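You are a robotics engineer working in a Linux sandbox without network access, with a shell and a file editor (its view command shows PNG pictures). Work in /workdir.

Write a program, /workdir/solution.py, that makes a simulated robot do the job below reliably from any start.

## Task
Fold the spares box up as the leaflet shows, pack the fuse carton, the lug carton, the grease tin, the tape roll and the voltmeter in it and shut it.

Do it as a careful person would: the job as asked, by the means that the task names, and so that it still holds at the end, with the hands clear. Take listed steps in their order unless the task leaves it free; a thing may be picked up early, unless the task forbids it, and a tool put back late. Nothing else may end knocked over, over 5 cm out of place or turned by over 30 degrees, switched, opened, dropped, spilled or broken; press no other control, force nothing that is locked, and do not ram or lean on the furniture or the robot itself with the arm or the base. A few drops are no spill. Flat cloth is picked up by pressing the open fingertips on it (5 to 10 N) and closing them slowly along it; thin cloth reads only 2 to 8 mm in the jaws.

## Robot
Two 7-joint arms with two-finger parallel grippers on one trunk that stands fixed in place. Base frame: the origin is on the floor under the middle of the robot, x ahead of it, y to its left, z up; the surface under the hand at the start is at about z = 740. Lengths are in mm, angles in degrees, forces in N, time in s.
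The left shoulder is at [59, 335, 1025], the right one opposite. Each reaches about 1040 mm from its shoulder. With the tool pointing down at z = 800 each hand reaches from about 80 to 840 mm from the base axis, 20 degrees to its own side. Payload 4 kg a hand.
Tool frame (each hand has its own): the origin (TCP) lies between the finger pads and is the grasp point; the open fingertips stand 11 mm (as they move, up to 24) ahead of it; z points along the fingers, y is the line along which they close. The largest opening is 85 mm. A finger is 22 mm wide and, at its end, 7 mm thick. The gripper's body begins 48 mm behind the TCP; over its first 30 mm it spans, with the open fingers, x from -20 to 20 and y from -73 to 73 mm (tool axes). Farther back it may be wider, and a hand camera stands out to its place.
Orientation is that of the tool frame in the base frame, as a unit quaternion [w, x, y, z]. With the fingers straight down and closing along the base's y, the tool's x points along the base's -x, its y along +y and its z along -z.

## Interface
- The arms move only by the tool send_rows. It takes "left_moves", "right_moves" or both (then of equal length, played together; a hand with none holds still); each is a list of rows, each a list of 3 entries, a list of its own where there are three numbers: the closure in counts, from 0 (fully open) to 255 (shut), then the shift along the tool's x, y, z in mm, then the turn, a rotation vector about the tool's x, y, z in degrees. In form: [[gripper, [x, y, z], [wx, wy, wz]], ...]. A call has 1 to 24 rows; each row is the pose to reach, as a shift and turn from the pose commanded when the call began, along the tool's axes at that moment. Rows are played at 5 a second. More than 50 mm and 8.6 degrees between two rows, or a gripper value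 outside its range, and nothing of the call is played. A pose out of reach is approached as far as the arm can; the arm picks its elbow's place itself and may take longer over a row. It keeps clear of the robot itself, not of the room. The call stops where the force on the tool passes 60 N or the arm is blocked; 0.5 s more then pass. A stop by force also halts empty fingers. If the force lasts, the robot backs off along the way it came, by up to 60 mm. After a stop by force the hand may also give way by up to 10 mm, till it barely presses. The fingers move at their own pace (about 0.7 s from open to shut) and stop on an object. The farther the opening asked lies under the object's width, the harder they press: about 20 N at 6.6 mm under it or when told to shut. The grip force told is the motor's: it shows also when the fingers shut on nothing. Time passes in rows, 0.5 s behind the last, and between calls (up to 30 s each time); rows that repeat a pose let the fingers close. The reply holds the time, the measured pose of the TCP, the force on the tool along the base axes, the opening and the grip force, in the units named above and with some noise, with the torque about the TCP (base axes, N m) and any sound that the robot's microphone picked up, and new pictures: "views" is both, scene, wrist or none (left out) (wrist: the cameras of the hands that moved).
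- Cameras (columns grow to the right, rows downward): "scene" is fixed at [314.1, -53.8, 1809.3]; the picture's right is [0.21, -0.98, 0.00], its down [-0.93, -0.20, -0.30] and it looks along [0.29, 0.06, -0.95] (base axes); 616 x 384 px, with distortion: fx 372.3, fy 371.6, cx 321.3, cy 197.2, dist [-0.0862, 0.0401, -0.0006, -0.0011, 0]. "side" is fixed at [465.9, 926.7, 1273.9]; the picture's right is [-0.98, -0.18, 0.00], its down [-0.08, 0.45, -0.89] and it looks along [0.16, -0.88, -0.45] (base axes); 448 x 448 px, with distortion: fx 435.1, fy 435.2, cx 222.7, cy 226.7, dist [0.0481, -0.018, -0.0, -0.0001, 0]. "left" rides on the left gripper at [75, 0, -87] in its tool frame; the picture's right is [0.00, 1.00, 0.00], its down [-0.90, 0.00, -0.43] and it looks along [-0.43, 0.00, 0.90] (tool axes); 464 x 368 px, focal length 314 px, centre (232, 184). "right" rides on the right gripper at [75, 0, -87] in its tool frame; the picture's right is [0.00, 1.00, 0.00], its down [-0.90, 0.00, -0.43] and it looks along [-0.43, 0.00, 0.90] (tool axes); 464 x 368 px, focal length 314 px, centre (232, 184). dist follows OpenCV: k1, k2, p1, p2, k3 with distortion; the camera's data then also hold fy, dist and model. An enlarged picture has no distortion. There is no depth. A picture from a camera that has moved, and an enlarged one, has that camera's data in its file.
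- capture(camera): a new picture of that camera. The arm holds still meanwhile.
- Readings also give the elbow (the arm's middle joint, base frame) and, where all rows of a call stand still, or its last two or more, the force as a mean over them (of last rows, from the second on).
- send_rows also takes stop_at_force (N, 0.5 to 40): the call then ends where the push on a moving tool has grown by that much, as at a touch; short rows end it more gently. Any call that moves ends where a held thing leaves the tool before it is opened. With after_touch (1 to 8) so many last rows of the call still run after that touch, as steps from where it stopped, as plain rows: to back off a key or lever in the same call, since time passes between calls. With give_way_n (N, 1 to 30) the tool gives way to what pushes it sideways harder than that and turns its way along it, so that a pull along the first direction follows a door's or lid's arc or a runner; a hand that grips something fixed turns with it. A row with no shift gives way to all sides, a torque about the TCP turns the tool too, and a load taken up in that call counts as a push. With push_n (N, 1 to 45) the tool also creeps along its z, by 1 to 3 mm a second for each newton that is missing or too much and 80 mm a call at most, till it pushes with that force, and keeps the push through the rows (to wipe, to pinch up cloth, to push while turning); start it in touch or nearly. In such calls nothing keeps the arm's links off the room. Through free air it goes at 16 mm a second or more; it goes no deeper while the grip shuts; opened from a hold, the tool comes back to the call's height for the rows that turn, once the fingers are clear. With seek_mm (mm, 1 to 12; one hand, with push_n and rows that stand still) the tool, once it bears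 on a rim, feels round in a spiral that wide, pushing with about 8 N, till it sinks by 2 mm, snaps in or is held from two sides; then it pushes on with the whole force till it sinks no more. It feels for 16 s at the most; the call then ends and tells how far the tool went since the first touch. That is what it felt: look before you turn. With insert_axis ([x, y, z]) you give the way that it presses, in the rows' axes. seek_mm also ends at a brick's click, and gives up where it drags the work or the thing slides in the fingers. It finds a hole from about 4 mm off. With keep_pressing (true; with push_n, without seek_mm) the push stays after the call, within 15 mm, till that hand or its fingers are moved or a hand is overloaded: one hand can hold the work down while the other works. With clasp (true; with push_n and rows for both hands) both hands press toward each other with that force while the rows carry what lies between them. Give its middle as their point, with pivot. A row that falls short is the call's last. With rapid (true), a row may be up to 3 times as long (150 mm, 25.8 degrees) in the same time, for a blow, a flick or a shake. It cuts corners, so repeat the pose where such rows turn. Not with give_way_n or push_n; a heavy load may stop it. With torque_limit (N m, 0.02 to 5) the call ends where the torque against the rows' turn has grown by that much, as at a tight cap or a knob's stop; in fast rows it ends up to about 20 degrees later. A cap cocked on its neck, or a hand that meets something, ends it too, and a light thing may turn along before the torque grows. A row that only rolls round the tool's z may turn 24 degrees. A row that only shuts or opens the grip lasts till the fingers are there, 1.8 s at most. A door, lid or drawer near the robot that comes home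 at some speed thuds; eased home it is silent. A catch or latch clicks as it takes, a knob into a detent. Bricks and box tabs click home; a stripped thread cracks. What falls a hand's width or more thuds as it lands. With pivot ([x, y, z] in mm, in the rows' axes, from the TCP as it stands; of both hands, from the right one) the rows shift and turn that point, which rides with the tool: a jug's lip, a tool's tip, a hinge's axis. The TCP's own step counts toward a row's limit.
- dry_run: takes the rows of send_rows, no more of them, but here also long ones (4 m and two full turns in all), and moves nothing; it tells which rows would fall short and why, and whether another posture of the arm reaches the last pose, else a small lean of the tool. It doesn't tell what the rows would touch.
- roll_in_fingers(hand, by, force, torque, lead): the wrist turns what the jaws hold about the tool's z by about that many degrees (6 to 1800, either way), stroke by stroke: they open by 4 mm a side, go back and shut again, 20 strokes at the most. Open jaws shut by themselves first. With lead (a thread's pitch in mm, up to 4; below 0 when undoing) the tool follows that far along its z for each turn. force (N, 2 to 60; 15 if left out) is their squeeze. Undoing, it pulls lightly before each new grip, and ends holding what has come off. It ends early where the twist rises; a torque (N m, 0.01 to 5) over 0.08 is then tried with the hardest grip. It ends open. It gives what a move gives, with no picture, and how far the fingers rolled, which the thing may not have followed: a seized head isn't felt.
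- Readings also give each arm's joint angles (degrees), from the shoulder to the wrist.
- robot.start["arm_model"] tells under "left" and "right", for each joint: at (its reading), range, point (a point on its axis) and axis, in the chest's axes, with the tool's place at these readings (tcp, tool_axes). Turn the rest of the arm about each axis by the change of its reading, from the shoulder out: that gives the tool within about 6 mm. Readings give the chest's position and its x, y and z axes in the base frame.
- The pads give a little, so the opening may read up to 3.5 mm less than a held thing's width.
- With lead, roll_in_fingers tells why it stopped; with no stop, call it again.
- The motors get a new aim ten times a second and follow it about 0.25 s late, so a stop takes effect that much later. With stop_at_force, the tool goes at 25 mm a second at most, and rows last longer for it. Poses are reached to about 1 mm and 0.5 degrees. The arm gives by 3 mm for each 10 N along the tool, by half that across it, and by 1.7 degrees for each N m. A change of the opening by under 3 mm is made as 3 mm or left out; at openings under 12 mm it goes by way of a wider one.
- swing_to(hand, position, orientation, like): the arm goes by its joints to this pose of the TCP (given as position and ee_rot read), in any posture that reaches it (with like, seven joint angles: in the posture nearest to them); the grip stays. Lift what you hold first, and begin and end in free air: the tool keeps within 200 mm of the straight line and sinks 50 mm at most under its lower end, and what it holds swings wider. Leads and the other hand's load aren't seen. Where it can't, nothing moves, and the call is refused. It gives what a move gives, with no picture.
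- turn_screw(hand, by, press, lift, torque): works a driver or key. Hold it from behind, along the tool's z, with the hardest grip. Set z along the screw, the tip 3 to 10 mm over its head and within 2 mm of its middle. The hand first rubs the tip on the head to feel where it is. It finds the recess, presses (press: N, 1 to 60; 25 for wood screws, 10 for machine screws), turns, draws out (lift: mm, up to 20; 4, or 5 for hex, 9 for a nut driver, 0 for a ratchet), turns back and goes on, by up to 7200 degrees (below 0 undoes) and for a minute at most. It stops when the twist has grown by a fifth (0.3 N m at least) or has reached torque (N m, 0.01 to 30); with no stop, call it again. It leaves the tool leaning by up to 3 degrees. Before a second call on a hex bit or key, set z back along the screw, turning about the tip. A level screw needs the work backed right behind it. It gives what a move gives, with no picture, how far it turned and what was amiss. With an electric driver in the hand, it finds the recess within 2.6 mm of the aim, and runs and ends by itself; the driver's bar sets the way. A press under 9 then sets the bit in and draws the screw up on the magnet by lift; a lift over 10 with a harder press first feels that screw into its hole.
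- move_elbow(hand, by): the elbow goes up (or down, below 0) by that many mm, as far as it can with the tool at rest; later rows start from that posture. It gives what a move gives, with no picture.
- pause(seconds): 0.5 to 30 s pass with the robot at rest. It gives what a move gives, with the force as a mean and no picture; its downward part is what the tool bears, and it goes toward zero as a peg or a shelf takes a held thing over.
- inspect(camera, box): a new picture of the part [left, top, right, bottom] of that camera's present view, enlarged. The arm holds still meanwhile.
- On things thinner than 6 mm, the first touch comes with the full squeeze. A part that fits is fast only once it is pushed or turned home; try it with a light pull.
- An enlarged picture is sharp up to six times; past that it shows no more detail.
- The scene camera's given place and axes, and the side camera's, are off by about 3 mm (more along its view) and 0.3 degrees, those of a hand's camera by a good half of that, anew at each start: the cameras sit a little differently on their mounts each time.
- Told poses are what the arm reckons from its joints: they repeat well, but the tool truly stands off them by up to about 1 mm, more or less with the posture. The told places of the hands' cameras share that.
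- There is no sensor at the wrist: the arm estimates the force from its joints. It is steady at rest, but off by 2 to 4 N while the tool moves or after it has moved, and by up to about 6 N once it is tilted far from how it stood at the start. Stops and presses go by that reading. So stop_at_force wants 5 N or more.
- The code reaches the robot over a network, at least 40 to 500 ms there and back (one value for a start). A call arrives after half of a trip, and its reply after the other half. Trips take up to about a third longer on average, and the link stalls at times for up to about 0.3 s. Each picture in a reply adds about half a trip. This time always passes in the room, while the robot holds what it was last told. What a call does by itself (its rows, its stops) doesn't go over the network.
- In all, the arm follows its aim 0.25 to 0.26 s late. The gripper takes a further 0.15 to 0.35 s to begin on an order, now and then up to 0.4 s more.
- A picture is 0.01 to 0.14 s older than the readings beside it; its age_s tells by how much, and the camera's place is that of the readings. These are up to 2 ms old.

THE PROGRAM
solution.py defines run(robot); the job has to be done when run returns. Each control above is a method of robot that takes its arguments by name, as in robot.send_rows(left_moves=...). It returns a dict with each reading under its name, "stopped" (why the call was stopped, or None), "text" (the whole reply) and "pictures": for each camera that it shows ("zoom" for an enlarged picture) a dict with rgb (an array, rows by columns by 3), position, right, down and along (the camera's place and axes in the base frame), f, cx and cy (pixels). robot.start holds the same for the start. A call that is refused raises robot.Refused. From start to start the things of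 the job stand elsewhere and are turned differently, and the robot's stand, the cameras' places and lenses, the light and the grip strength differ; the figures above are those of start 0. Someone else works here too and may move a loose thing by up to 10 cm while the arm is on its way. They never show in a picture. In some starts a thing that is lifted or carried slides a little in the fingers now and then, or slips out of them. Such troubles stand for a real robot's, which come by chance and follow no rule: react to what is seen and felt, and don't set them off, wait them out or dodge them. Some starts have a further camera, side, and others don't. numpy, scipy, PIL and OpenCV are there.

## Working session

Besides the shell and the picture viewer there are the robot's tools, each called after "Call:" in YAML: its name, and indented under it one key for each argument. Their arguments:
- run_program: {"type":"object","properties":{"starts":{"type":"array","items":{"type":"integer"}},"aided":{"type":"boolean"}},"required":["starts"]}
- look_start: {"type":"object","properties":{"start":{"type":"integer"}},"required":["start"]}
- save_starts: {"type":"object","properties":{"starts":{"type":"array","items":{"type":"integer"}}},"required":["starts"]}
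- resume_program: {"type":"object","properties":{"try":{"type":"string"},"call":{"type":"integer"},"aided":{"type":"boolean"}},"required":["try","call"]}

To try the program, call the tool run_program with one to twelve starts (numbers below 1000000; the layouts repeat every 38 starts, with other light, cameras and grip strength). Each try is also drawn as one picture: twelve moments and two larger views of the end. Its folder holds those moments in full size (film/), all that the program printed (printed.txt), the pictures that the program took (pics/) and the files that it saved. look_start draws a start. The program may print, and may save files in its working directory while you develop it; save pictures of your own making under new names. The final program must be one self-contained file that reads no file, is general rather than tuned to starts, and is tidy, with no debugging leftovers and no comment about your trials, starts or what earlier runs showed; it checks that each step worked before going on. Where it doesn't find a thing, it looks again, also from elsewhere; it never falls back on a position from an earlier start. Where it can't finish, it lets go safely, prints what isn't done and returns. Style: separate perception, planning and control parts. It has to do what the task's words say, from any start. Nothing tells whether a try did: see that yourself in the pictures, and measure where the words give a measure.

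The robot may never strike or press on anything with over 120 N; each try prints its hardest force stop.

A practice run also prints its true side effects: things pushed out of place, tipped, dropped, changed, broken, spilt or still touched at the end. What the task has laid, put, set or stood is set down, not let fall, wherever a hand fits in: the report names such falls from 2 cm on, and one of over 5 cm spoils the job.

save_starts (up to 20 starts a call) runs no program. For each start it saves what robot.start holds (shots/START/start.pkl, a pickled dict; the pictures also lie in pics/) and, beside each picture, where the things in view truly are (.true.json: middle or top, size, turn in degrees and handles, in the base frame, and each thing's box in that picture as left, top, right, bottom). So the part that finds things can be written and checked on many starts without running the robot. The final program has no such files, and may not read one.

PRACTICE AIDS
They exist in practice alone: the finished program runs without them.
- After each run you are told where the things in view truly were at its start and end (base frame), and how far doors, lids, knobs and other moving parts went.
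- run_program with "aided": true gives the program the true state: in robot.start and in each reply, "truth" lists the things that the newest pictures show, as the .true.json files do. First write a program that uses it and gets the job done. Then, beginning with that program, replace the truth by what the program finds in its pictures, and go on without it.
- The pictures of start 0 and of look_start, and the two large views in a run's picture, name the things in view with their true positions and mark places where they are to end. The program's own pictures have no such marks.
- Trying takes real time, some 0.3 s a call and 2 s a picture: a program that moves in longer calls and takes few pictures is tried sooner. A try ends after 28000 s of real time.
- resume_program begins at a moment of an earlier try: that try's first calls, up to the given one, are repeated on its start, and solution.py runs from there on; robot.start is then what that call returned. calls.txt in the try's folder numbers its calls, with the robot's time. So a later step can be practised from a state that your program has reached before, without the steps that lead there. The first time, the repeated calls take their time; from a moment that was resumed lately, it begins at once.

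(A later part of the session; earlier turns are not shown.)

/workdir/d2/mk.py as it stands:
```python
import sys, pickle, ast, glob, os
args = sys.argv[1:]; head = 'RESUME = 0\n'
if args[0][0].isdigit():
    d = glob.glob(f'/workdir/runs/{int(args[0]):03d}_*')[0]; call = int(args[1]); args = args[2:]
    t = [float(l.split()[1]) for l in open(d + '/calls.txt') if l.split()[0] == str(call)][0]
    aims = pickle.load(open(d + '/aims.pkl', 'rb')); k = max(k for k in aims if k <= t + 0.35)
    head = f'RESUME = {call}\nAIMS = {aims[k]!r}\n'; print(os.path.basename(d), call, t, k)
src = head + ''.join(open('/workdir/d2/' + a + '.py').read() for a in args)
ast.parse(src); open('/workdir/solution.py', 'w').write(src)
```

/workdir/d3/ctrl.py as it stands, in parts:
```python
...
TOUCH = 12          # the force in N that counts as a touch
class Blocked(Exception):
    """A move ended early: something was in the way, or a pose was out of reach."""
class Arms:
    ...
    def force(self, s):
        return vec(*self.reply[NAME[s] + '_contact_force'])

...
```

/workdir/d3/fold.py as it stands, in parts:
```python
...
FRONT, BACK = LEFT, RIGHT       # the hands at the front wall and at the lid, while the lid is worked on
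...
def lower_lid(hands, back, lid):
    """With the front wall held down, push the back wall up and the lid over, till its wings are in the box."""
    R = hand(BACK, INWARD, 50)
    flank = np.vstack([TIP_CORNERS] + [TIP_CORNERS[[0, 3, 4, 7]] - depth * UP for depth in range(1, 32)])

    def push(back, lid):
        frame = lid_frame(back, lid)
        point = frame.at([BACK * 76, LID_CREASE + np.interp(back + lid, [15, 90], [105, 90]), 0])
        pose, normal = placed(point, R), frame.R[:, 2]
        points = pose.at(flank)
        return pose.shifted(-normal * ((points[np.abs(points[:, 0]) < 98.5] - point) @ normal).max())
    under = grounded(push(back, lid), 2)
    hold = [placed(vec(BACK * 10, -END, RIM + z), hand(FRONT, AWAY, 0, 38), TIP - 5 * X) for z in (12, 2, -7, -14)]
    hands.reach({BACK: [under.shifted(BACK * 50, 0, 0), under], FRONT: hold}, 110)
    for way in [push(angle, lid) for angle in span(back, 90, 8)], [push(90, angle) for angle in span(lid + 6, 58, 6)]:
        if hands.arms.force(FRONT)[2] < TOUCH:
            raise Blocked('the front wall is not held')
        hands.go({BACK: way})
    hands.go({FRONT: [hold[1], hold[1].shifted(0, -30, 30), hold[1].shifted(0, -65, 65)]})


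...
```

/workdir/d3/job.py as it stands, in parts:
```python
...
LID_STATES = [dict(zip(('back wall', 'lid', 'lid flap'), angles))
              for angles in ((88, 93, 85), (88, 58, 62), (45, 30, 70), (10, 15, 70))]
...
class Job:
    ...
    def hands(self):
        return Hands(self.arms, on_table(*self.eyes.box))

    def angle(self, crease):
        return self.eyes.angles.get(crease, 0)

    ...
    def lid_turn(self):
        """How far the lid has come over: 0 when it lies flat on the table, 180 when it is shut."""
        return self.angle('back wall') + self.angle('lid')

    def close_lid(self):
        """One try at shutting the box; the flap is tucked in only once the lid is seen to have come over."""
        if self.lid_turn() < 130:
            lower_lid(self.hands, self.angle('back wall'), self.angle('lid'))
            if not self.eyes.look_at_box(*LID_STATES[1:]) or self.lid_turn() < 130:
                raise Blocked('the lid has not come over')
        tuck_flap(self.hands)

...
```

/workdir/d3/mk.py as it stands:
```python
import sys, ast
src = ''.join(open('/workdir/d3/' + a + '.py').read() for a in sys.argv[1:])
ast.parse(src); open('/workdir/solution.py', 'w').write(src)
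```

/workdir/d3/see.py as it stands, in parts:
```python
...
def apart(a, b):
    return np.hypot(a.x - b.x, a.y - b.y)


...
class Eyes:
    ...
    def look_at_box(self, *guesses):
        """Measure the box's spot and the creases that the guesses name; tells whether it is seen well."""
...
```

```bash
cd /workdir; cut -c1-250 runs/045_start48/log.txt | sed -e 's/ r[fb]e=[0-9]*//g; s/ l[fb]e=[0-9]*//g; s/ [lr]s=[0-9]*//g'
```

```text
> lower_lid 16.8 0
#4 363s send_ L(10,-74,48) F(-4,-5,20) j39,25,18,-96 R(74,224,11) F(0,1,1) j-74,27,69,88 wt=84 fw=90 iw=95 rlw=90 lf=59 B498,-66,741/-88/0 
#5 366s send_ L(9,-74,47) F(-4,-4,18) j39,25,17,-96 R(76,84,137) F(0,1,1) j-77,24,54,72 wt=84 fw=91 rlw=90 iw=95 l=8 lf=59 B498,-66,741/-87/0 
#6 368s send_ L(10,-75,47) F(-3,-4,18) j39,25,17,-96 R(75,0,106) F(-1,3,3) j-75,28,42,70 wt=84 fw=91 iw=95 rlw=90 lf=58 l=57 B498,-66,741/-87/0 
#7 370s send_ L(7,-138,119) F(-0,-0,1) j35,32,32,-102 R(75,0,106) F(-1,2,4) j-75,28,42,70 rlw=90 lf=58 l=57 wt=84 fw=89 iw=95 B498,-66,741/-87/0 
look1 #9 370s/822 look_at_box B(501,-65,-87)e(3,1,-0) True q7 bw=94/17 l=53/57 lf=58/58 clicks=0 [1.4]
> tuck_flap
#10 376s send_ L(-1,-55,94) F(1,-0,2) op39 j-41,50,56,-2 R(75,0,106) F(-1,1,2) j-75,28,42,70 lf=61 rlw=90 wt=84 l=64 iw=95 fw=89 B498,-66,741/-87/0 
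#11 377s send_ L(-1,-55,94) F(0,-0,2) op39 j-41,50,56,-2 R(74,70,126) F(-0,1,2) j-76,25,52,72 lf=61 wt=84 l=64 iw=95 fw=89 rlw=90 B498,-66,741/-87/0 
#12 380s send_ L(-1,-56,94) F(0,0,2) op39 j-41,50,56,-2 R(-2,88,20) F(0,1,2) j-34,6,40,-16 lf=61 bw=90 wt=84 l=64 iw=95 fw=89 B499,-66,741/-87/0 
#13 383s send_ L(-0,-35,56) F(-1,-3,3) op40 j-28,69,47,-25 R(-2,89,21) F(0,4,2) j-34,6,40,-16 lf=115 bw=87 wt=84 iw=95 l=82 fw=89 B499,-66,741/-87/0 
#14 386s send_ L(1,-54,37) F(-1,0,4) op76 j-44,42,59,11 R(-4,91,20) F(1,1,1) j-35,6,40,-16 wt=84 bw=88 lf=86 iw=95 fw=89 l=94 B496,-66,741/-88/0 
#15 389s pause L(1,-54,36) F(-0,-0,2) op75 j-44,42,59,11 R(-4,91,20) F(1,1,2) j-35,6,40,-16 wt=84 bw=88 lf=86 iw=95 fw=89 l=94 B496,-66,741/-88/0 
#16 392s send_ L(-0,-84,225) F(0,0,1) op75 j-52,32,81,16 R(158,94,220) F(-0,1,2) j-43,2,71,-6 wt=84 l=94 iw=95 fw=89 lf=86 rlw=90 B496,-66,741/-88/0 
#17 395s send_ L(-102,64,226) F(-1,1,2) j-73,22,50,50 R(99,67,226) F(-0,0,2) j-90,36,70,55 llw=92 rlw=90 l=94 bw=88 B496,-66,741/-88/0 
look2 #19 395s/889 look_at_box B(494,-66,-87)e(-2,0,1) True q74 bw=84/88 l=91/94 lf=70/86 clicks=0 [1.7]
```

```bash
cd /workdir; python - <<'EOF'
s=open('d3/fold.py').read()
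s=s.replace("for z in (12, 2, -7, -14)]","for z in (12, 2, -8, -16)]").replace("if hands.arms.force(FRONT)[2] < TOUCH:","if hands.arms.force(FRONT)[2] < 10:")
open('d3/fold.py','w').write(s)
s=open('d3/job.py').read()
s=s.replace('''            lower_lid(self.hands, self.angle('back wall'), self.angle('lid'))
            if not self.eyes.look_at_box(*LID_STATES[1:]) or self.lid_turn() < 130:
                raise Blocked('the lid has not come over')
''','''            box = self.eyes.box
            lower_lid(self.hands, self.angle('back wall'), self.angle('lid'))
            if not self.eyes.look_at_box(*LID_STATES[1:]) or self.lid_turn() < 130:
                raise Blocked('the lid has not come over')
            if apart(box, self.eyes.box) < 6:       # it hasn't moved, and the look from above was the better one
                self.eyes.box = box
''')
open('d3/job.py','w').write(s)
EOF
python d3/mk.py geom model see poses plan ctrl fold job dbg dbg2
```

```text
(no output)
```

Call:
run_program:
  starts: [52,53,54,55,56,58,59,60,63,64,65,66]
  aided: true

```text
start 52: the program ran to its end; ended at 230 s after 90 calls; force stops 0; side effects: none; picture: runs/046_start52/film.png
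truly, at the start (base frame, mm): spares box middle [578.0, -54.0, 741.0], turned -122.0 degrees; fuse carton middle [526.0, 195.0, 749.0], turned 166.0 degrees; spares box inside top [579.0, -54.0, 743.0], turned -122.0 degrees; lug carton middle [487.0, 292.0, 750.0], turned 45.0 degrees; grease tin middle [708.0, 192.0, 749.0], turned -16.0 degrees; tape roll middle [584.0, -288.0, 749.0], turned -77.0 degrees; voltmeter middle [658.0, -382.0, 750.0], turned -11.0 degrees; spares box left front ear middle [558.0, 104.0, 741.0], turned to -0.0 degrees (shut 90.0, open 0.0); spares box inner wall middle [452.0, 24.0, 741.0], turned to 0.0 degrees (shut 90.0, open 0.0); spares box wall top middle [473.0, 11.0, 741.0], turned to -0.0 degrees (shut 90.0, open 0.0); spares box front wall middle [496.0, -3.0, 741.0], turned to -0.0 degrees (shut 90.0, open 0.0); spares box left side middle [643.0, 52.0, 741.0], turned to 0.0 degrees (shut 90.0, open 0.0); spares box right side middle [513.0, -159.0, 741.0], turned to 0.0 degrees (shut 90.0, open 0.0); spares box left back ear middle [725.0, 1.0, 741.0], turned to 0.0 degrees (shut 90.0, open 0.0); spares box right back ear middle [595.0, -209.0, 741.0], turned to 0.0 degrees (shut 90.0, open 0.0); spares box right front ear middle [428.0, -107.0, 741.0], turned to -0.0 degrees (shut 90.0, open 0.0)
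truly, at the end (base frame, mm): spares box middle [571.0, -59.0, 746.0], turned -31.0 degrees; fuse carton middle [526.0, 196.0, 749.0], turned 167.0 degrees; spares box inside top [571.0, -58.0, 747.0], turned -31.0 degrees; lug carton middle [487.0, 292.0, 750.0], turned 45.0 degrees; grease tin middle [708.0, 192.0, 749.0], turned -16.0 degrees; tape roll middle [584.0, -288.0, 749.0], turned -77.0 degrees; voltmeter middle [658.0, -382.0, 750.0], turned -11.0 degrees; spares box left back ear middle [544.0, 44.0, 772.0], turned to 80.8 degrees (shut 90.0, open 0.0); spares box left side middle [484.0, -7.0, 772.0], turned to 88.9 degrees (shut 90.0, open 0.0); spares box right side middle [658.0, -112.0, 765.0], turned to 88.9 degrees (shut 90.0, open 0.0); spares box wall top middle [535.0, -121.0, 790.0], turned to 83.4 degrees (shut 90.0, open 0.0); spares box right back ear middle [674.0, -37.0, 767.0], turned to 86.2 degrees (shut 90.0, open 0.0); spares box right front ear middle [597.0, -158.0, 766.0], turned to 89.6 degrees (shut 90.0, open 0.0); spares box inner wall middle [536.0, -117.0, 769.0], turned to 95.7 degrees (shut 90.0, open 0.0); spares box front wall middle [533.0, -123.0, 768.0], turned to 89.4 degrees (shut 90.0, open 0.0); spares box left front ear middle [472.0, -83.0, 770.0], turned to 89.6 degrees (shut 90.0, open 0.0)
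truly, parts that move: spares box left front ear turns from 90 (shut) to 0 (open) degrees: -0 at the start, -27.9 to 151.6 on the way, 89.6 at the end; spares box inner wall turns from 90 (shut) to 0 (open) degrees: 0 at the start, 0 to 109.3 on the way, 95.7 at the end; spares box wall top turns from 90 (shut) to 0 (open) degrees: -0 at the start, -0 to 93.2 on the way, 83.4 at the end; spares box front wall turns from 90 (shut) to 0 (open) degrees: -0 at the start, -0 to 90.8 on the way, 89.4 at the end; spares box left side turns from 90 (shut) to 0 (open) degrees: 0 at the start, -0.1 to 146.7 on the way, 88.9 at the end; spares box right side turns from 90 (shut) to 0 (open) degrees: 0 at the start, -0.2 to 146.7 on the way, 88.9 at the end; spares box left back ear turns from 90 (shut) to 0 (open) degrees: 0 at the start, -27.9 to 151.5 on the way, 80.8 at the end; spares box right back ear turns from 90 (shut) to 0 (open) degrees: 0 at the start, -27.9 to 152.3 on the way, 86.2 at the end
#73 187s send_ L(-102,31,8) F(-1,1,-1) op3 j-10,1,76,-28 R(-63,-65,12) F(2,0,0) op23 j-34,28,21,33 lfe=90 ls=90 lbe=88 iw=67 fw=89 wt=93 rfe=90 B497,-63,742/-91/0 stopped in row 15 (right hand): the held thing left the tool; the commanded pose is now the measured one
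#77 197s send_ L(-80,64,110) F(1,1,-2) j-37,20,89,-6 R(28,-92,181) F(1,-2,-1) j-65,12,51,70 lbe=81 ls=81 iw=52 wt=42 llw=2 lfe=87 rfe=87 rbe=86 B565,-56,747/-31/3 stopped in row 5 (right hand): the held thing left the tool; the commanded pose is now the measured one
#88 228s send_ L(-105,34,110) F(0,1,0) j-15,-9,59,-57 R(50,6,157) F(0,-3,1) j-35,10,118,125 ls=89 lbe=81 lfe=90 rs=89 wt=83 rbe=86 rfe=90 bw=2 iw=96 B571,-59,746/-31/2  right hand out of reach, approached as far as the arm can: row 4 (row 4: joint 6 at its end (1 is at the shoulder); short by 31.0 mm and 3.0 degrees)
Stopped: a pose is out of reach. Not done: lock the front wall, fold the flap and the wings, pack the spares, shut the lid
#90 230s send_ L(-106,45,143) F(0,0,-2) j-15,-9,64,-57 R(52,5,159) F(1,-3,0) j-35,10,119,125 lbe=81 ls=89 rs=89 wt=83 rbe=86 rfe=90 iw=96 fw=89 lfe=90 B571,-59,746/-31/2  right hand out of reach, approached as far as the arm can: row 1 (row 1: joint 6 at its end (1 is at the shoulder); short by 33.0 mm and 0.0 degrees)

start 53: the program ran to its end; ended at 469 s after 258 calls; force stops 0; side effects: none; picture: runs/046_start53/film.png
truly, at the start (base frame, mm): spares box middle [558.0, 60.0, 741.0], turned -85.0 degrees; fuse carton middle [409.0, 353.0, 749.0], turned -172.0 degrees; spares box inside top [560.0, 60.0, 743.0], turned -85.0 degrees; lug carton middle [390.0, 247.0, 750.0], turned -80.0 degrees; grease tin middle [602.0, 333.0, 749.0], turned 93.0 degrees; tape roll middle [478.0, -215.0, 749.0], turned -107.0 degrees; voltmeter middle [627.0, -167.0, 750.0], turned 93.0 degrees; spares box right front ear middle [471.0, -73.0, 741.0], turned to -0.0 degrees (shut 90.0, open 0.0); spares box right side middle [570.0, -63.0, 741.0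], turned to 0.0 degrees (shut 90.0, open 0.0); spares box right back ear middle [666.0, -54.0, 741.0], turned to 0.0 degrees (shut 90.0, open 0.0); spares box front wall middle [462.0, 51.0, 741.0], turned to -0.0 degrees (shut 90.0, open 0.0); spares box wall top middle [436.0, 49.0, 741.0], turned to -0.0 degrees (shut 90.0, open 0.0); spares box inner wall middle [411.0, 46.0, 741.0], turned to 0.0 degrees (shut 90.0, open 0.0); spares box left side middle [546.0, 184.0, 741.0], turned to 0.0 degrees (shut 90.0, open 0.0); spares box left front ear middle [448.0, 174.0, 741.0], turned to -0.0 degrees (shut 90.0, open 0.0); spares box back wall middle [654.0, 69.0, 741.0], turned to -0.0 degrees (shut 90.0, open 0.0)
truly, at the end (base frame, mm): spares box middle [489.0, -53.0, 741.0], turned -89.0 degrees; fuse carton middle [461.0, -98.0, 752.0], turned -89.0 degrees; spares box inside top [491.0, -53.0, 743.0], turned -89.0 degrees; lug carton middle [461.0, -12.0, 753.0], turned -89.0 degrees; grease tin middle [510.0, 7.0, 752.0], turned 89.0 degrees; tape roll middle [513.0, -50.0, 752.0], turned -104.0 degrees; voltmeter middle [518.0, -114.0, 753.0], turned 1.0 degrees; spares box right back ear middle [561.0, -128.0, 764.0], turned to 89.5 degrees (shut 90.0, open 0.0); spares box left back ear middle [558.0, 25.0, 764.0], turned to 89.5 degrees (shut 90.0, open 0.0); spares box left lid wing middle [491.0, 44.0, 767.0], turned to 89.2 degrees (shut 90.0, open 0.0); spares box right lid wing middle [494.0, -150.0, 767.0], turned to 88.5 degrees (shut 90.0, open 0.0); spares box left side middle [487.0, 49.0, 764.0], turned to 89.4 degrees (shut 90.0, open 0.0); spares box right side middle [491.0, -155.0, 764.0], turned to 89.4 degrees (shut 90.0, open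 0.0); spares box lid middle [495.0, -53.0, 784.0], turned to 93.5 degrees (shut 90.0, open 0.0); spares box back wall middle [563.0, -52.0, 764.0], turned to 88.7 degrees (shut 90.0, open 0.0); spares box left front ear middle [417.0, 19.0, 764.0], turned to 89.6 degrees (shut 90.0, open 0.0)
truly, parts that move: spares box right front ear turns from 90 (shut) to 0 (open) degrees: -0 at the start, -29.6 to 151.5 on the way, 89.6 at the end; spares box right side turns from 90 (shut) to 0 (open) degrees: 0 at the start, -0.1 to 147.2 on the way, 89.4 at the end; spares box right back ear turns from 90 (shut) to 0 (open) degrees: 0 at the start, -29.6 to 151.1 on the way, 89.5 at the end; spares box front wall turns from 90 (shut) to 0 (open) degrees: -0 at the start, -0 to 90.8 on the way, 89.4 at the end; spares box wall top turns from 90 (shut) to 0 (open) degrees: -0 at the start, -0 to 91.5 on the way, 82.4 at the end; spares box inner wall turns from 90 (shut) to 0 (open) degrees: 0 at the start, 0 to 109.2 on the way, 96.6 at the end; spares box left side turns from 90 (shut) to 0 (open) degrees: 0 at the start, -0.1 to 146.7 on the way, 89.4 at the end; spares box left front ear turns from 90 (shut) to 0 (open) degrees: -0 at the start, -27.9 to 153 on the way, 89.6 at the end
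#113 227s send_ L(-102,31,10) F(0,-0,2) op3 j-9,-0,75,-27 R(-64,-64,9) F(0,1,-1) op23 j-34,27,23,34 lfe=90 ls=91 lbe=88 iw=74 fw=88 wt=88 rfe=90 B501,-51,744/-90/1 stopped in row 12 (right hand): the held thing left the tool; the commanded pose is now the measured one
The box is folded, packed and shut.

start 54: the program ran to its end; ended at 399 s after 224 calls; force stops 0; side effects: none; picture: runs/046_start54/film.png
truly, at the start (base frame, mm): spares box middle [364.0, 13.0, 741.0], turned -103.0 degrees; fuse carton middle [451.0, 245.0, 749.0], turned -13.0 degrees; spares box inside top [366.0, 12.0, 743.0], turned -103.0 degrees; lug carton middle [561.0, 227.0, 750.0], turned 56.0 degrees; grease tin middle [465.0, 346.0, 749.0], turned 60.0 degrees; tape roll middle [314.0, -276.0, 749.0], turned 36.0 degrees; voltmeter middle [352.0, -177.0, 750.0], turned 164.0 degrees; leaflet middle [744.0, 384.0, 873.0], turned -83.0 degrees; spares box left back ear middle [485.0, 113.0, 741.0], turned to 0.0 degrees (shut 90.0, open 0.0); spares box right back ear middle [431.0, -129.0, 741.0], turned to 0.0 degrees (shut 90.0, open 0.0); spares box left side middle [391.0, 134.0, 741.0], turned to 0.0 degrees (shut 90.0, open 0.0); spares box back wall middle [459.0, -8.0, 741.0], turned to -0.0 degrees (shut 90.0, open 0.0); spares box right lid wing middle [526.0, -140.0, 741.0], turned to 0.0 degrees (shut 90.0, open 0.0); spares box left lid wing middle [576.0, 82.0, 741.0], turned to 0.0 degrees (shut 90.0, open 0.0); spares box lid middle [548.0, -28.0, 741.0], turned to 0.0 degrees (shut 90.0, open 0.0); spares box right side middle [337.0, -108.0, 741.0], turned to 0.0 degrees (shut 90.0, open 0.0)
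truly, at the end (base frame, mm): spares box middle [493.0, -64.0, 741.0], turned -89.0 degrees; fuse carton middle [464.0, -110.0, 752.0], turned 91.0 degrees; spares box inside top [495.0, -64.0, 743.0], turned -89.0 degrees; lug carton middle [462.0, -23.0, 753.0], turned 91.0 degrees; grease tin middle [517.0, -3.0, 752.0], turned 27.0 degrees; tape roll middle [520.0, -60.0, 752.0], turned 31.0 degrees; voltmeter middle [521.0, -124.0, 753.0], turned -180.0 degrees; spares box right back ear middle [566.0, -139.0, 764.0], turned to 89.6 degrees (shut 90.0, open 0.0); spares box left back ear middle [563.0, 13.0, 764.0], turned to 89.6 degrees (shut 90.0, open 0.0); spares box left lid wing middle [495.0, 33.0, 766.0], turned to 90.4 degrees (shut 90.0, open 0.0); spares box right lid wing middle [498.0, -162.0, 766.0], turned to 87.6 degrees (shut 90.0, open 0.0); spares box left side middle [492.0, 38.0, 764.0], turned to 89.4 degrees (shut 90.0, open 0.0); spares box right side middle [495.0, -166.0, 764.0], turned to 89.4 degrees (shut 90.0, open 0.0); spares box lid middle [498.0, -64.0, 783.0], turned to 92.6 degrees (shut 90.0, open 0.0); spares box back wall middle [568.0, -63.0, 764.0], turned to 90.0 degrees (shut 90.0, open 0.0); spares box left front ear middle [421.0, 8.0, 764.0], turned to 89.6 degrees (shut 90.0, open 0.0)
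truly, parts that move: spares box left back ear turns from 90 (shut) to 0 (open) degrees: 0 at the start, -28.8 to 153 on the way, 89.6 at the end; spares box right back ear turns from 90 (shut) to 0 (open) degrees: 0 at the start, -32 to 151.1 on the way, 89.6 at the end; spares box left side turns from 90 (shut) to 0 (open) degrees: 0 at the start, -0.2 to 147 on the way, 89.4 at the end; spares box back wall turns from 90 (shut) to 0 (open) degrees: -0 at the start, -0.3 to 90.5 on the way, 90 at the end; spares box right lid wing turns from 90 (shut) to 0 (open) degrees: 0 at the start, 0 to 149.4 on the way, 87.6 at the end; spares box left lid wing turns from 90 (shut) to 0 (open) degrees: 0 at the start, 0 to 157.9 on the way, 90.4 at the end; spares box lid turns from 90 (shut) to 0 (open) degrees: 0 at the start, -0.5 to 92.6 on the way, 92.6 at the end; spares box right side turns from 90 (shut) to 0 (open) degrees: 0 at the start, -0.2 to 147.8 on the way, 89.4 at the end
#88 184s send_ L(-101,33,10) F(-1,-1,-0) op3 j-13,3,76,-30 R(-63,-63,10) F(-2,-1,1) op24 j-34,27,22,33 lfe=90 ls=90 lbe=88 iw=76 fw=88 wt=85 rfe=90 B497,-60,742/-90/0 stopped in row 12 (right hand): the held thing left the tool; the commanded pose is now the measured one
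The box is folded, packed and shut.

start 55: the program ran to its end; ended at 447 s after 229 calls; force stops 0; side effects: none; picture: runs/046_start55/film.png
truly, at the start (base frame, mm): spares box middle [409.0, -111.0, 741.0], turned -94.0 degrees; fuse carton middle [455.0, 222.0, 749.0], turned 94.0 degrees; spares box inside top [411.0, -111.0, 743.0], turned -94.0 degrees; lug carton middle [476.0, 110.0, 750.0], turned 108.0 degrees; grease tin middle [390.0, 98.0, 749.0], turned -34.0 degrees; tape roll middle [543.0, -424.0, 749.0], turned 18.0 degrees; voltmeter middle [529.0, -333.0, 750.0], turned 91.0 degrees; spares box left back ear middle [513.0, 6.0, 741.0], turned to 0.0 degrees (shut 90.0, open 0.0); spares box right back ear middle [498.0, -241.0, 741.0], turned to 0.0 degrees (shut 90.0, open 0.0); spares box right side middle [402.0, -235.0, 741.0], turned to 0.0 degrees (shut 90.0, open 0.0); spares box left side middle [417.0, 13.0, 741.0], turned to 0.0 degrees (shut 90.0, open 0.0); spares box left lid wing middle [607.0, -9.0, 741.0], turned to 0.0 degrees (shut 90.0, open 0.0); spares box right lid wing middle [593.0, -237.0, 741.0], turned to 0.0 degrees (shut 90.0, open 0.0); spares box right front ear middle [303.0, -229.0, 741.0], turned to -0.0 degrees (shut 90.0, open 0.0); spares box left front ear middle [318.0, 19.0, 741.0], turned to -0.0 degrees (shut 90.0, open 0.0); leaflet middle [817.0, 295.0, 873.0], turned -89.0 degrees
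truly, at the end (base frame, mm): spares box middle [470.0, -80.0, 741.0], turned -89.0 degrees; fuse carton middle [440.0, -123.0, 752.0], turned 91.0 degrees; spares box inside top [471.0, -80.0, 743.0], turned -89.0 degrees; lug carton middle [437.0, -36.0, 753.0], turned 91.0 degrees; grease tin middle [490.0, -18.0, 752.0], turned -81.0 degrees; tape roll middle [494.0, -75.0, 752.0], turned 17.0 degrees; voltmeter middle [494.0, -139.0, 753.0], turned 1.0 degrees; spares box right back ear middle [542.0, -155.0, 764.0], turned to 89.4 degrees (shut 90.0, open 0.0); spares box left back ear middle [539.0, -3.0, 764.0], turned to 89.4 degrees (shut 90.0, open 0.0); spares box left lid wing middle [472.0, 17.0, 767.0], turned to 89.2 degrees (shut 90.0, open 0.0); spares box right lid wing middle [475.0, -178.0, 767.0], turned to 87.6 degrees (shut 90.0, open 0.0); spares box left side middle [468.0, 22.0, 764.0], turned to 89.4 degrees (shut 90.0, open 0.0); spares box right side middle [471.0, -182.0, 764.0], turned to 89.4 degrees (shut 90.0, open 0.0); spares box lid middle [476.0, -80.0, 784.0], turned to 93.6 degrees (shut 90.0, open 0.0); spares box back wall middle [544.0, -79.0, 764.0], turned to 88.5 degrees (shut 90.0, open 0.0); spares box left front ear middle [398.0, -8.0, 764.0], turned to 89.6 degrees (shut 90.0, open 0.0)
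truly, parts that move: spares box left back ear turns from 90 (shut) to 0 (open) degrees: 0 at the start, -27.9 to 152.8 on the way, 89.4 at the end; spares box right back ear turns from 90 (shut) to 0 (open) degrees: 0 at the start, -30.9 to 150.2 on the way, 89.4 at the end; spares box right side turns from 90 (shut) to 0 (open) degrees: 0 at the start, -0.1 to 147.5 on the way, 89.4 at the end; spares box left side turns from 90 (shut) to 0 (open) degrees: 0 at the start, -0.1 to 146.7 on the way, 89.4 at the end; spares box left lid wing turns from 90 (shut) to 0 (open) degrees: 0 at the start, 0 to 155.5 on the way, 89.2 at the end; spares box right lid wing turns from 90 (shut) to 0 (open) degrees: 0 at the start, 0 to 147.7 on the way, 87.6 at the end; spares box right front ear turns from 90 (shut) to 0 (open) degrees: -0 at the start, -31 to 152.8 on the way, 89.6 at the end; spares box left front ear turns from 90 (shut) to 0 (open) degrees: -0 at the start, -27.9 to 154.2 on the way, 89.6 at the end
The box is folded, packed and shut.

start 56: the program ran to its end; ended at 532 s after 230 calls; force stops 0; side effects: none; picture: runs/046_start56/film.png
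truly, at the start (base frame, mm): spares box middle [494.0, 27.0, 741.0], turned -95.0 degrees; fuse carton middle [380.0, 296.0, 749.0], turned 79.0 degrees; spares box inside top [495.0, 26.0, 743.0], turned -95.0 degrees; lug carton middle [442.0, 378.0, 750.0], turned -21.0 degrees; grease tin middle [564.0, 279.0, 749.0], turned 160.0 degrees; tape roll middle [556.0, -262.0, 749.0], turned -109.0 degrees; voltmeter middle [359.0, -177.0, 750.0], turned -166.0 degrees; spares box right side middle [482.0, -97.0, 741.0], turned to 0.0 degrees (shut 90.0, open 0.0); spares box right front ear middle [383.0, -87.0, 741.0], turned to -0.0 degrees (shut 90.0, open 0.0); spares box right back ear middle [578.0, -106.0, 741.0], turned to 0.0 degrees (shut 90.0, open 0.0); spares box front wall middle [397.0, 36.0, 741.0], turned to -0.0 degrees (shut 90.0, open 0.0); spares box wall top middle [371.0, 38.0, 741.0], turned to -0.0 degrees (shut 90.0, open 0.0); spares box inner wall middle [346.0, 41.0, 741.0], turned to 0.0 degrees (shut 90.0, open 0.0); leaflet middle [863.0, 430.0, 873.0], turned -92.0 degrees; spares box back wall middle [590.0, 17.0, 741.0], turned to -0.0 degrees (shut 90.0, open 0.0); spares box left side middle [505.0, 150.0, 741.0], turned to 0.0 degrees (shut 90.0, open 0.0)
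truly, at the end (base frame, mm): spares box middle [486.0, -53.0, 741.0], turned -90.0 degrees; fuse carton middle [457.0, -99.0, 752.0], turned 90.0 degrees; spares box inside top [488.0, -53.0, 743.0], turned -90.0 degrees; lug carton middle [456.0, -12.0, 753.0], turned -90.0 degrees; grease tin middle [510.0, 6.0, 752.0], turned 154.0 degrees; tape roll middle [510.0, -50.0, 752.0], turned -108.0 degrees; voltmeter middle [509.0, -113.0, 753.0], turned 180.0 degrees; spares box right back ear middle [557.0, -130.0, 764.0], turned to 89.4 degrees (shut 90.0, open 0.0); spares box left back ear middle [557.0, 22.0, 764.0], turned to 89.4 degrees (shut 90.0, open 0.0); spares box left lid wing middle [491.0, 43.0, 766.0], turned to 91.4 degrees (shut 90.0, open 0.0); spares box right lid wing middle [490.0, -151.0, 766.0], turned to 87.6 degrees (shut 90.0, open 0.0); spares box left side middle [486.0, 48.0, 764.0], turned to 90.4 degrees (shut 90.0, open 0.0); spares box right side middle [486.0, -155.0, 764.0], turned to 89.6 degrees (shut 90.0, open 0.0); spares box lid middle [493.0, -53.0, 784.0], turned to 94.7 degrees (shut 90.0, open 0.0); spares box back wall middle [561.0, -54.0, 764.0], turned to 87.7 degrees (shut 90.0, open 0.0); spares box left front ear middle [415.0, 20.0, 764.0], turned to 89.6 degrees (shut 90.0, open 0.0)
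truly, parts that move: spares box right side turns from 90 (shut) to 0 (open) degrees: 0 at the start, -0.1 to 146.8 on the way, 89.6 at the end; spares box right front ear turns from 90 (shut) to 0 (open) degrees: -0 at the start, -28.3 to 154.6 on the way, 89.6 at the end; spares box right back ear turns from 90 (shut) to 0 (open) degrees: 0 at the start, -28.3 to 153.3 on the way, 89.4 at the end; spares box front wall turns from 90 (shut) to 0 (open) degrees: -0 at the start, -0 to 90.8 on the way, 89.3 at the end; spares box wall top turns from 90 (shut) to 0 (open) degrees: -0 at the start, -0 to 93.7 on the way, 88.2 at the end; spares box inner wall turns from 90 (shut) to 0 (open) degrees: 0 at the start, 0 to 109 on the way, 90.9 at the end; spares box back wall turns from 90 (shut) to 0 (open) degrees: -0 at the start, -0.1 to 90.5 on the way, 87.7 at the end; spares box left side turns from 90 (shut) to 0 (open) degrees: 0 at the start, -0.1 to 147.8 on the way, 90.4 at the end
The box is folded, packed and shut.

start 58: the program ran to its end; ended at 415 s after 229 calls; force stops 0; side effects: none; picture: runs/046_start58/film.png
truly, at the start (base frame, mm): spares box middle [478.0, 8.0, 741.0], turned -114.0 degrees; fuse carton middle [326.0, 331.0, 749.0], turned -58.0 degrees; spares box inside top [479.0, 7.0, 743.0], turned -114.0 degrees; lug carton middle [277.0, 196.0, 750.0], turned 102.0 degrees; grease tin middle [426.0, 238.0, 749.0], turned -77.0 degrees; tape roll middle [492.0, -215.0, 749.0], turned -85.0 degrees; voltmeter middle [583.0, -339.0, 750.0], turned -6.0 degrees; spares box right back ear middle [515.0, -145.0, 741.0], turned to 0.0 degrees (shut 90.0, open 0.0); spares box right lid wing middle [606.0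, -174.0, 741.0], turned to 0.0 degrees (shut 90.0, open 0.0); spares box right side middle [427.0, -106.0, 741.0], turned to 0.0 degrees (shut 90.0, open 0.0); spares box left front ear middle [438.0, 161.0, 741.0], turned to -0.0 degrees (shut 90.0, open 0.0); spares box back wall middle [566.0, -32.0, 741.0], turned to -0.0 degrees (shut 90.0, open 0.0); spares box left side middle [528.0, 121.0, 741.0], turned to 0.0 degrees (shut 90.0, open 0.0); spares box lid middle [650.0, -69.0, 741.0], turned to 0.0 degrees (shut 90.0, open 0.0); spares box right front ear middle [337.0, -65.0, 741.0], turned to -0.0 degrees (shut 90.0, open 0.0); leaflet middle [750.0, 371.0, 873.0], turned -103.0 degrees
truly, at the end (base frame, mm): spares box middle [494.0, -64.0, 741.0], turned -90.0 degrees; fuse carton middle [463.0, -107.0, 752.0], turned -90.0 degrees; spares box inside top [496.0, -64.0, 743.0], turned -90.0 degrees; lug carton middle [465.0, -20.0, 753.0], turned 89.0 degrees; grease tin middle [517.0, -3.0, 752.0], turned -114.0 degrees; tape roll middle [518.0, -61.0, 752.0], turned -84.0 degrees; voltmeter middle [516.0, -125.0, 753.0], turned -1.0 degrees; spares box left back ear middle [566.0, 12.0, 764.0], turned to 89.5 degrees (shut 90.0, open 0.0); spares box right back ear middle [565.0, -140.0, 764.0], turned to 89.5 degrees (shut 90.0, open 0.0); spares box left lid wing middle [498.0, 33.0, 767.0], turned to 91.0 degrees (shut 90.0, open 0.0); spares box right lid wing middle [497.0, -161.0, 767.0], turned to 87.6 degrees (shut 90.0, open 0.0); spares box left side middle [495.0, 38.0, 764.0], turned to 89.4 degrees (shut 90.0, open 0.0); spares box right side middle [494.0, -165.0, 764.0], turned to 89.4 degrees (shut 90.0, open 0.0); spares box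 lid middle [500.0, -64.0, 784.0], turned to 93.2 degrees (shut 90.0, open 0.0); spares box back wall middle [569.0, -64.0, 764.0], turned to 88.9 degrees (shut 90.0, open 0.0); spares box left front ear middle [424.0, 10.0, 764.0], turned to 89.6 degrees (shut 90.0, open 0.0)
truly, parts that move: spares box right back ear turns from 90 (shut) to 0 (open) degrees: 0 at the start, -28.3 to 153.3 on the way, 89.5 at the end; spares box right lid wing turns from 90 (shut) to 0 (open) degrees: 0 at the start, 0 to 153 on the way, 87.6 at the end; spares box right side turns from 90 (shut) to 0 (open) degrees: 0 at the start, -0.2 to 146.8 on the way, 89.4 at the end; spares box left front ear turns from 90 (shut) to 0 (open) degrees: -0 at the start, -28.2 to 152.6 on the way, 89.6 at the end; spares box back wall turns from 90 (shut) to 0 (open) degrees: -0 at the start, -0.2 to 90.5 on the way, 88.9 at the end; spares box left side turns from 90 (shut) to 0 (open) degrees: 0 at the start, -0.1 to 146.8 on the way, 89.4 at the end; spares box lid turns from 90 (shut) to 0 (open) degrees: 0 at the start, -0.7 to 93.2 on the way, 93.2 at the end; spares box right front ear turns from 90 (shut) to 0 (open) degrees: -0 at the start, -28.3 to 152.8 on the way, 89.6 at the end
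#92 191s send_ L(-101,32,10) F(2,-2,-0) op3 j-11,1,76,-28 R(-65,-61,7) F(-3,-0,-0) op30 j-37,34,23,26 lfe=90 ls=90 lbe=88 iw=70 fw=88 wt=84 rfe=89 B496,-61,742/-91/0 stopped in row 7 (right hand): the held thing left the tool; the commanded pose is now the measured one
#93 193s send_ L(-101,33,10) F(2,-2,1) op3 j-11,1,76,-28 R(-65,-63,10) F(-1,1,0) op24 j-38,34,24,26 lfe=90 ls=90 lbe=87 iw=74 fw=88 wt=86 rfe=90 B495,-61,742/-91/0 stopped in row 6 (right hand): the held thing left the tool; the commanded pose is now the measured one
The box is folded, packed and shut.

start 59: the program ran to its end; ended at 516 s after 280 calls; force stops 0; side effects: none; picture: runs/046_start59/film.png
truly, at the start (base frame, mm): spares box middle [369.0, 83.0, 741.0], turned -97.0 degrees; fuse carton middle [324.0, 299.0, 749.0], turned -160.0 degrees; spares box inside top [371.0, 82.0, 743.0], turned -97.0 degrees; lug carton middle [384.0, 388.0, 750.0], turned 137.0 degrees; grease tin middle [549.0, 277.0, 749.0], turned 45.0 degrees; tape roll middle [543.0, -206.0, 749.0], turned 175.0 degrees; voltmeter middle [526.0, -131.0, 750.0], turned -97.0 degrees; spares box right back ear middle [448.0, -53.0, 741.0], turned to 0.0 degrees (shut 90.0, open 0.0); leaflet middle [730.0, 469.0, 873.0], turned -100.0 degrees; spares box right lid wing middle [544.0, -55.0, 741.0], turned to 0.0 degrees (shut 90.0, open 0.0); spares box right side middle [353.0, -41.0, 741.0], turned to 0.0 degrees (shut 90.0, open 0.0); spares box left back ear middle [480.0, 193.0, 741.0], turned to 0.0 degrees (shut 90.0, open 0.0); spares box left side middle [385.0, 206.0, 741.0], turned to 0.0 degrees (shut 90.0, open 0.0); spares box back wall middle [465.0, 70.0, 741.0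], turned to -0.0 degrees (shut 90.0, open 0.0); spares box lid middle [556.0, 59.0, 741.0], turned to 0.0 degrees (shut 90.0, open 0.0); spares box left lid wing middle [573.0, 171.0, 741.0], turned to 0.0 degrees (shut 90.0, open 0.0)
truly, at the end (base frame, mm): spares box middle [492.0, -52.0, 741.0], turned -90.0 degrees; fuse carton middle [462.0, -97.0, 752.0], turned -89.0 degrees; spares box inside top [494.0, -52.0, 743.0], turned -90.0 degrees; lug carton middle [460.0, -11.0, 753.0], turned 91.0 degrees; grease tin middle [514.0, 8.0, 752.0], turned 41.0 degrees; tape roll middle [517.0, -50.0, 752.0], turned -154.0 degrees; voltmeter middle [517.0, -113.0, 753.0], turned -179.0 degrees; spares box left back ear middle [562.0, 25.0, 764.0], turned to 89.4 degrees (shut 90.0, open 0.0); spares box right back ear middle [564.0, -128.0, 764.0], turned to 89.4 degrees (shut 90.0, open 0.0); spares box left lid wing middle [495.0, 45.0, 767.0], turned to 90.3 degrees (shut 90.0, open 0.0); spares box right lid wing middle [497.0, -150.0, 767.0], turned to 88.1 degrees (shut 90.0, open 0.0); spares box left side middle [491.0, 50.0, 764.0], turned to 89.5 degrees (shut 90.0, open 0.0); spares box right side middle [493.0, -154.0, 764.0], turned to 89.5 degrees (shut 90.0, open 0.0); spares box lid middle [498.0, -52.0, 784.0], turned to 93.8 degrees (shut 90.0, open 0.0); spares box back wall middle [567.0, -52.0, 764.0], turned to 88.3 degrees (shut 90.0, open 0.0); spares box left front ear middle [421.0, 20.0, 764.0], turned to 89.6 degrees (shut 90.0, open 0.0)
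truly, parts that move: spares box right back ear turns from 90 (shut) to 0 (open) degrees: 0 at the start, -28 to 150 on the way, 89.4 at the end; spares box right lid wing turns from 90 (shut) to 0 (open) degrees: 0 at the start, 0 to 153.6 on the way, 88.1 at the end; spares box right side turns from 90 (shut) to 0 (open) degrees: 0 at the start, -0.1 to 146.8 on the way, 89.5 at the end; spares box left back ear turns from 90 (shut) to 0 (open) degrees: 0 at the start, -32.8 to 150.7 on the way, 89.4 at the end; spares box left side turns from 90 (shut) to 0 (open) degrees: 0 at the start, -0.1 to 147.9 on the way, 89.5 at the end; spares box back wall turns from 90 (shut) to 0 (open) degrees: -0 at the start, -0.1 to 90.5 on the way, 88.3 at the end; spares box lid turns from 90 (shut) to 0 (open) degrees: 0 at the start, -0.7 to 93.8 on the way, 93.8 at the end; spares box left lid wing turns from 90 (shut) to 0 (open) degrees: 0 at the start, 0 to 157.2 on the way, 90.3 at the end
#16 29s send_ L(-234,123,240) F(1,0,-1) j-1,-25,75,112 R(196,180,96) F(0,1,-1) op27 j3,-2,52,62  B369,83,741/-97/0 stopped in row 3 (right hand): the held thing left the tool; the commanded pose is now the measured one
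#128 258s send_ L(-101,34,8) F(1,-0,-1) op3 j-10,1,75,-28 R(-63,-63,9) F(1,2,-2) op25 j-34,26,23,34 lfe=90 ls=90 lbe=87 iw=71 fw=88 wt=89 rfe=90 B497,-50,742/-90/0 stopped in row 11 (right hand): the held thing left the tool; the commanded pose is now the measured one
#129 260s send_ L(-101,34,8) F(1,0,-1) op3 j-11,1,76,-28 R(-62,-64,11) F(-1,2,-2) op22 j-34,26,23,33 lfe=90 ls=90 lbe=87 iw=74 fw=88 wt=88 rfe=90 B497,-50,742/-90/0 stopped in row 5 (right hand): the held thing left the tool; the commanded pose is now the measured one
The box is folded, packed and shut.

start 60: the program ran to its end; ended at 409 s after 211 calls; force stops 0; side effects: none; picture: runs/046_start60/film.png
truly, at the start (base frame, mm): spares box middle [427.0, -103.0, 741.0], turned -88.0 degrees; fuse carton middle [301.0, 156.0, 749.0], turned 49.0 degrees; spares box inside top [429.0, -103.0, 743.0], turned -88.0 degrees; lug carton middle [526.0, 138.0, 750.0], turned 157.0 degrees; grease tin middle [423.0, 106.0, 749.0], turned 167.0 degrees; tape roll middle [319.0, -334.0, 749.0], turned 117.0 degrees; voltmeter middle [438.0, -432.0, 750.0], turned 118.0 degrees; spares box left side middle [422.0, 21.0, 741.0], turned to 0.0 degrees (shut 90.0, open 0.0); spares box left front ear middle [323.0, 17.0, 741.0], turned to -0.0 degrees (shut 90.0, open 0.0); spares box left back ear middle [518.0, 25.0, 741.0], turned to 0.0 degrees (shut 90.0, open 0.0); spares box front wall middle [330.0, -107.0, 741.0], turned to -0.0 degrees (shut 90.0, open 0.0); spares box wall top middle [305.0, -108.0, 741.0], turned to -0.0 degrees (shut 90.0, open 0.0); spares box inner wall middle [279.0, -109.0, 741.0], turned to 0.0 degrees (shut 90.0, open 0.0); spares box back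 wall middle [524.0, -99.0, 741.0], turned to -0.0 degrees (shut 90.0, open 0.0); spares box right back ear middle [528.0, -222.0, 741.0], turned to 0.0 degrees (shut 90.0, open 0.0); spares box right side middle [432.0, -227.0, 741.0], turned to 0.0 degrees (shut 90.0, open 0.0)
truly, at the end (base frame, mm): spares box middle [488.0, -178.0, 741.0], turned -86.0 degrees; fuse carton middle [461.0, -223.0, 752.0], turned 94.0 degrees; spares box inside top [489.0, -178.0, 743.0], turned -86.0 degrees; lug carton middle [453.0, -138.0, 753.0], turned -86.0 degrees; grease tin middle [506.0, -116.0, 752.0], turned 161.0 degrees; tape roll middle [511.0, -172.0, 752.0], turned 124.0 degrees; voltmeter middle [514.0, -237.0, 753.0], turned 4.0 degrees; spares box left back ear middle [553.0, -97.0, 764.0], turned to 89.4 degrees (shut 90.0, open 0.0); spares box right back ear middle [563.0, -249.0, 764.0], turned to 89.4 degrees (shut 90.0, open 0.0); spares box left lid wing middle [486.0, -81.0, 767.0], turned to 89.2 degrees (shut 90.0, open 0.0); spares box right lid wing middle [498.0, -275.0, 767.0], turned to 87.6 degrees (shut 90.0, open 0.0); spares box left side middle [481.0, -77.0, 764.0], turned to 89.5 degrees (shut 90.0, open 0.0); spares box right side middle [494.0, -280.0, 764.0], turned to 89.5 degrees (shut 90.0, open 0.0); spares box lid middle [494.0, -178.0, 784.0], turned to 94.3 degrees (shut 90.0, open 0.0); spares box back wall middle [562.0, -173.0, 764.0], turned to 87.9 degrees (shut 90.0, open 0.0); spares box left front ear middle [412.0, -110.0, 764.0], turned to 89.6 degrees (shut 90.0, open 0.0)
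truly, parts that move: spares box left side turns from 90 (shut) to 0 (open) degrees: 0 at the start, -0.1 to 146.8 on the way, 89.5 at the end; spares box left front ear turns from 90 (shut) to 0 (open) degrees: -0 at the start, -28.2 to 152.3 on the way, 89.6 at the end; spares box left back ear turns from 90 (shut) to 0 (open) degrees: 0 at the start, -28.1 to 151.3 on the way, 89.4 at the end; spares box front wall turns from 90 (shut) to 0 (open) degrees: -0 at the start, -0 to 90.8 on the way, 89.4 at the end; spares box wall top turns from 90 (shut) to 0 (open) degrees: -0 at the start, -0 to 89 on the way, 82.8 at the end; spares box inner wall turns from 90 (shut) to 0 (open) degrees: 0 at the start, 0 to 109.6 on the way, 96.3 at the end; spares box back wall turns from 90 (shut) to 0 (open) degrees: -0 at the start, -0.1 to 90.5 on the way, 87.9 at the end; spares box right back ear turns from 90 (shut) to 0 (open) degrees: 0 at the start, -28.1 to 152.2 on the way, 89.4 at the end
#74 184s send_ L(-102,32,11) F(1,-0,-0) op3 j1,-11,87,-33 R(-64,-64,10) F(-1,2,-0) op23 j-41,35,21,39 lfe=90 ls=92 lbe=87 iw=87 fw=88 wt=77 rfe=90 B496,-172,745/-90/2 stopped in row 12 (right hand): the held thing left the tool; the commanded pose is now the measured one
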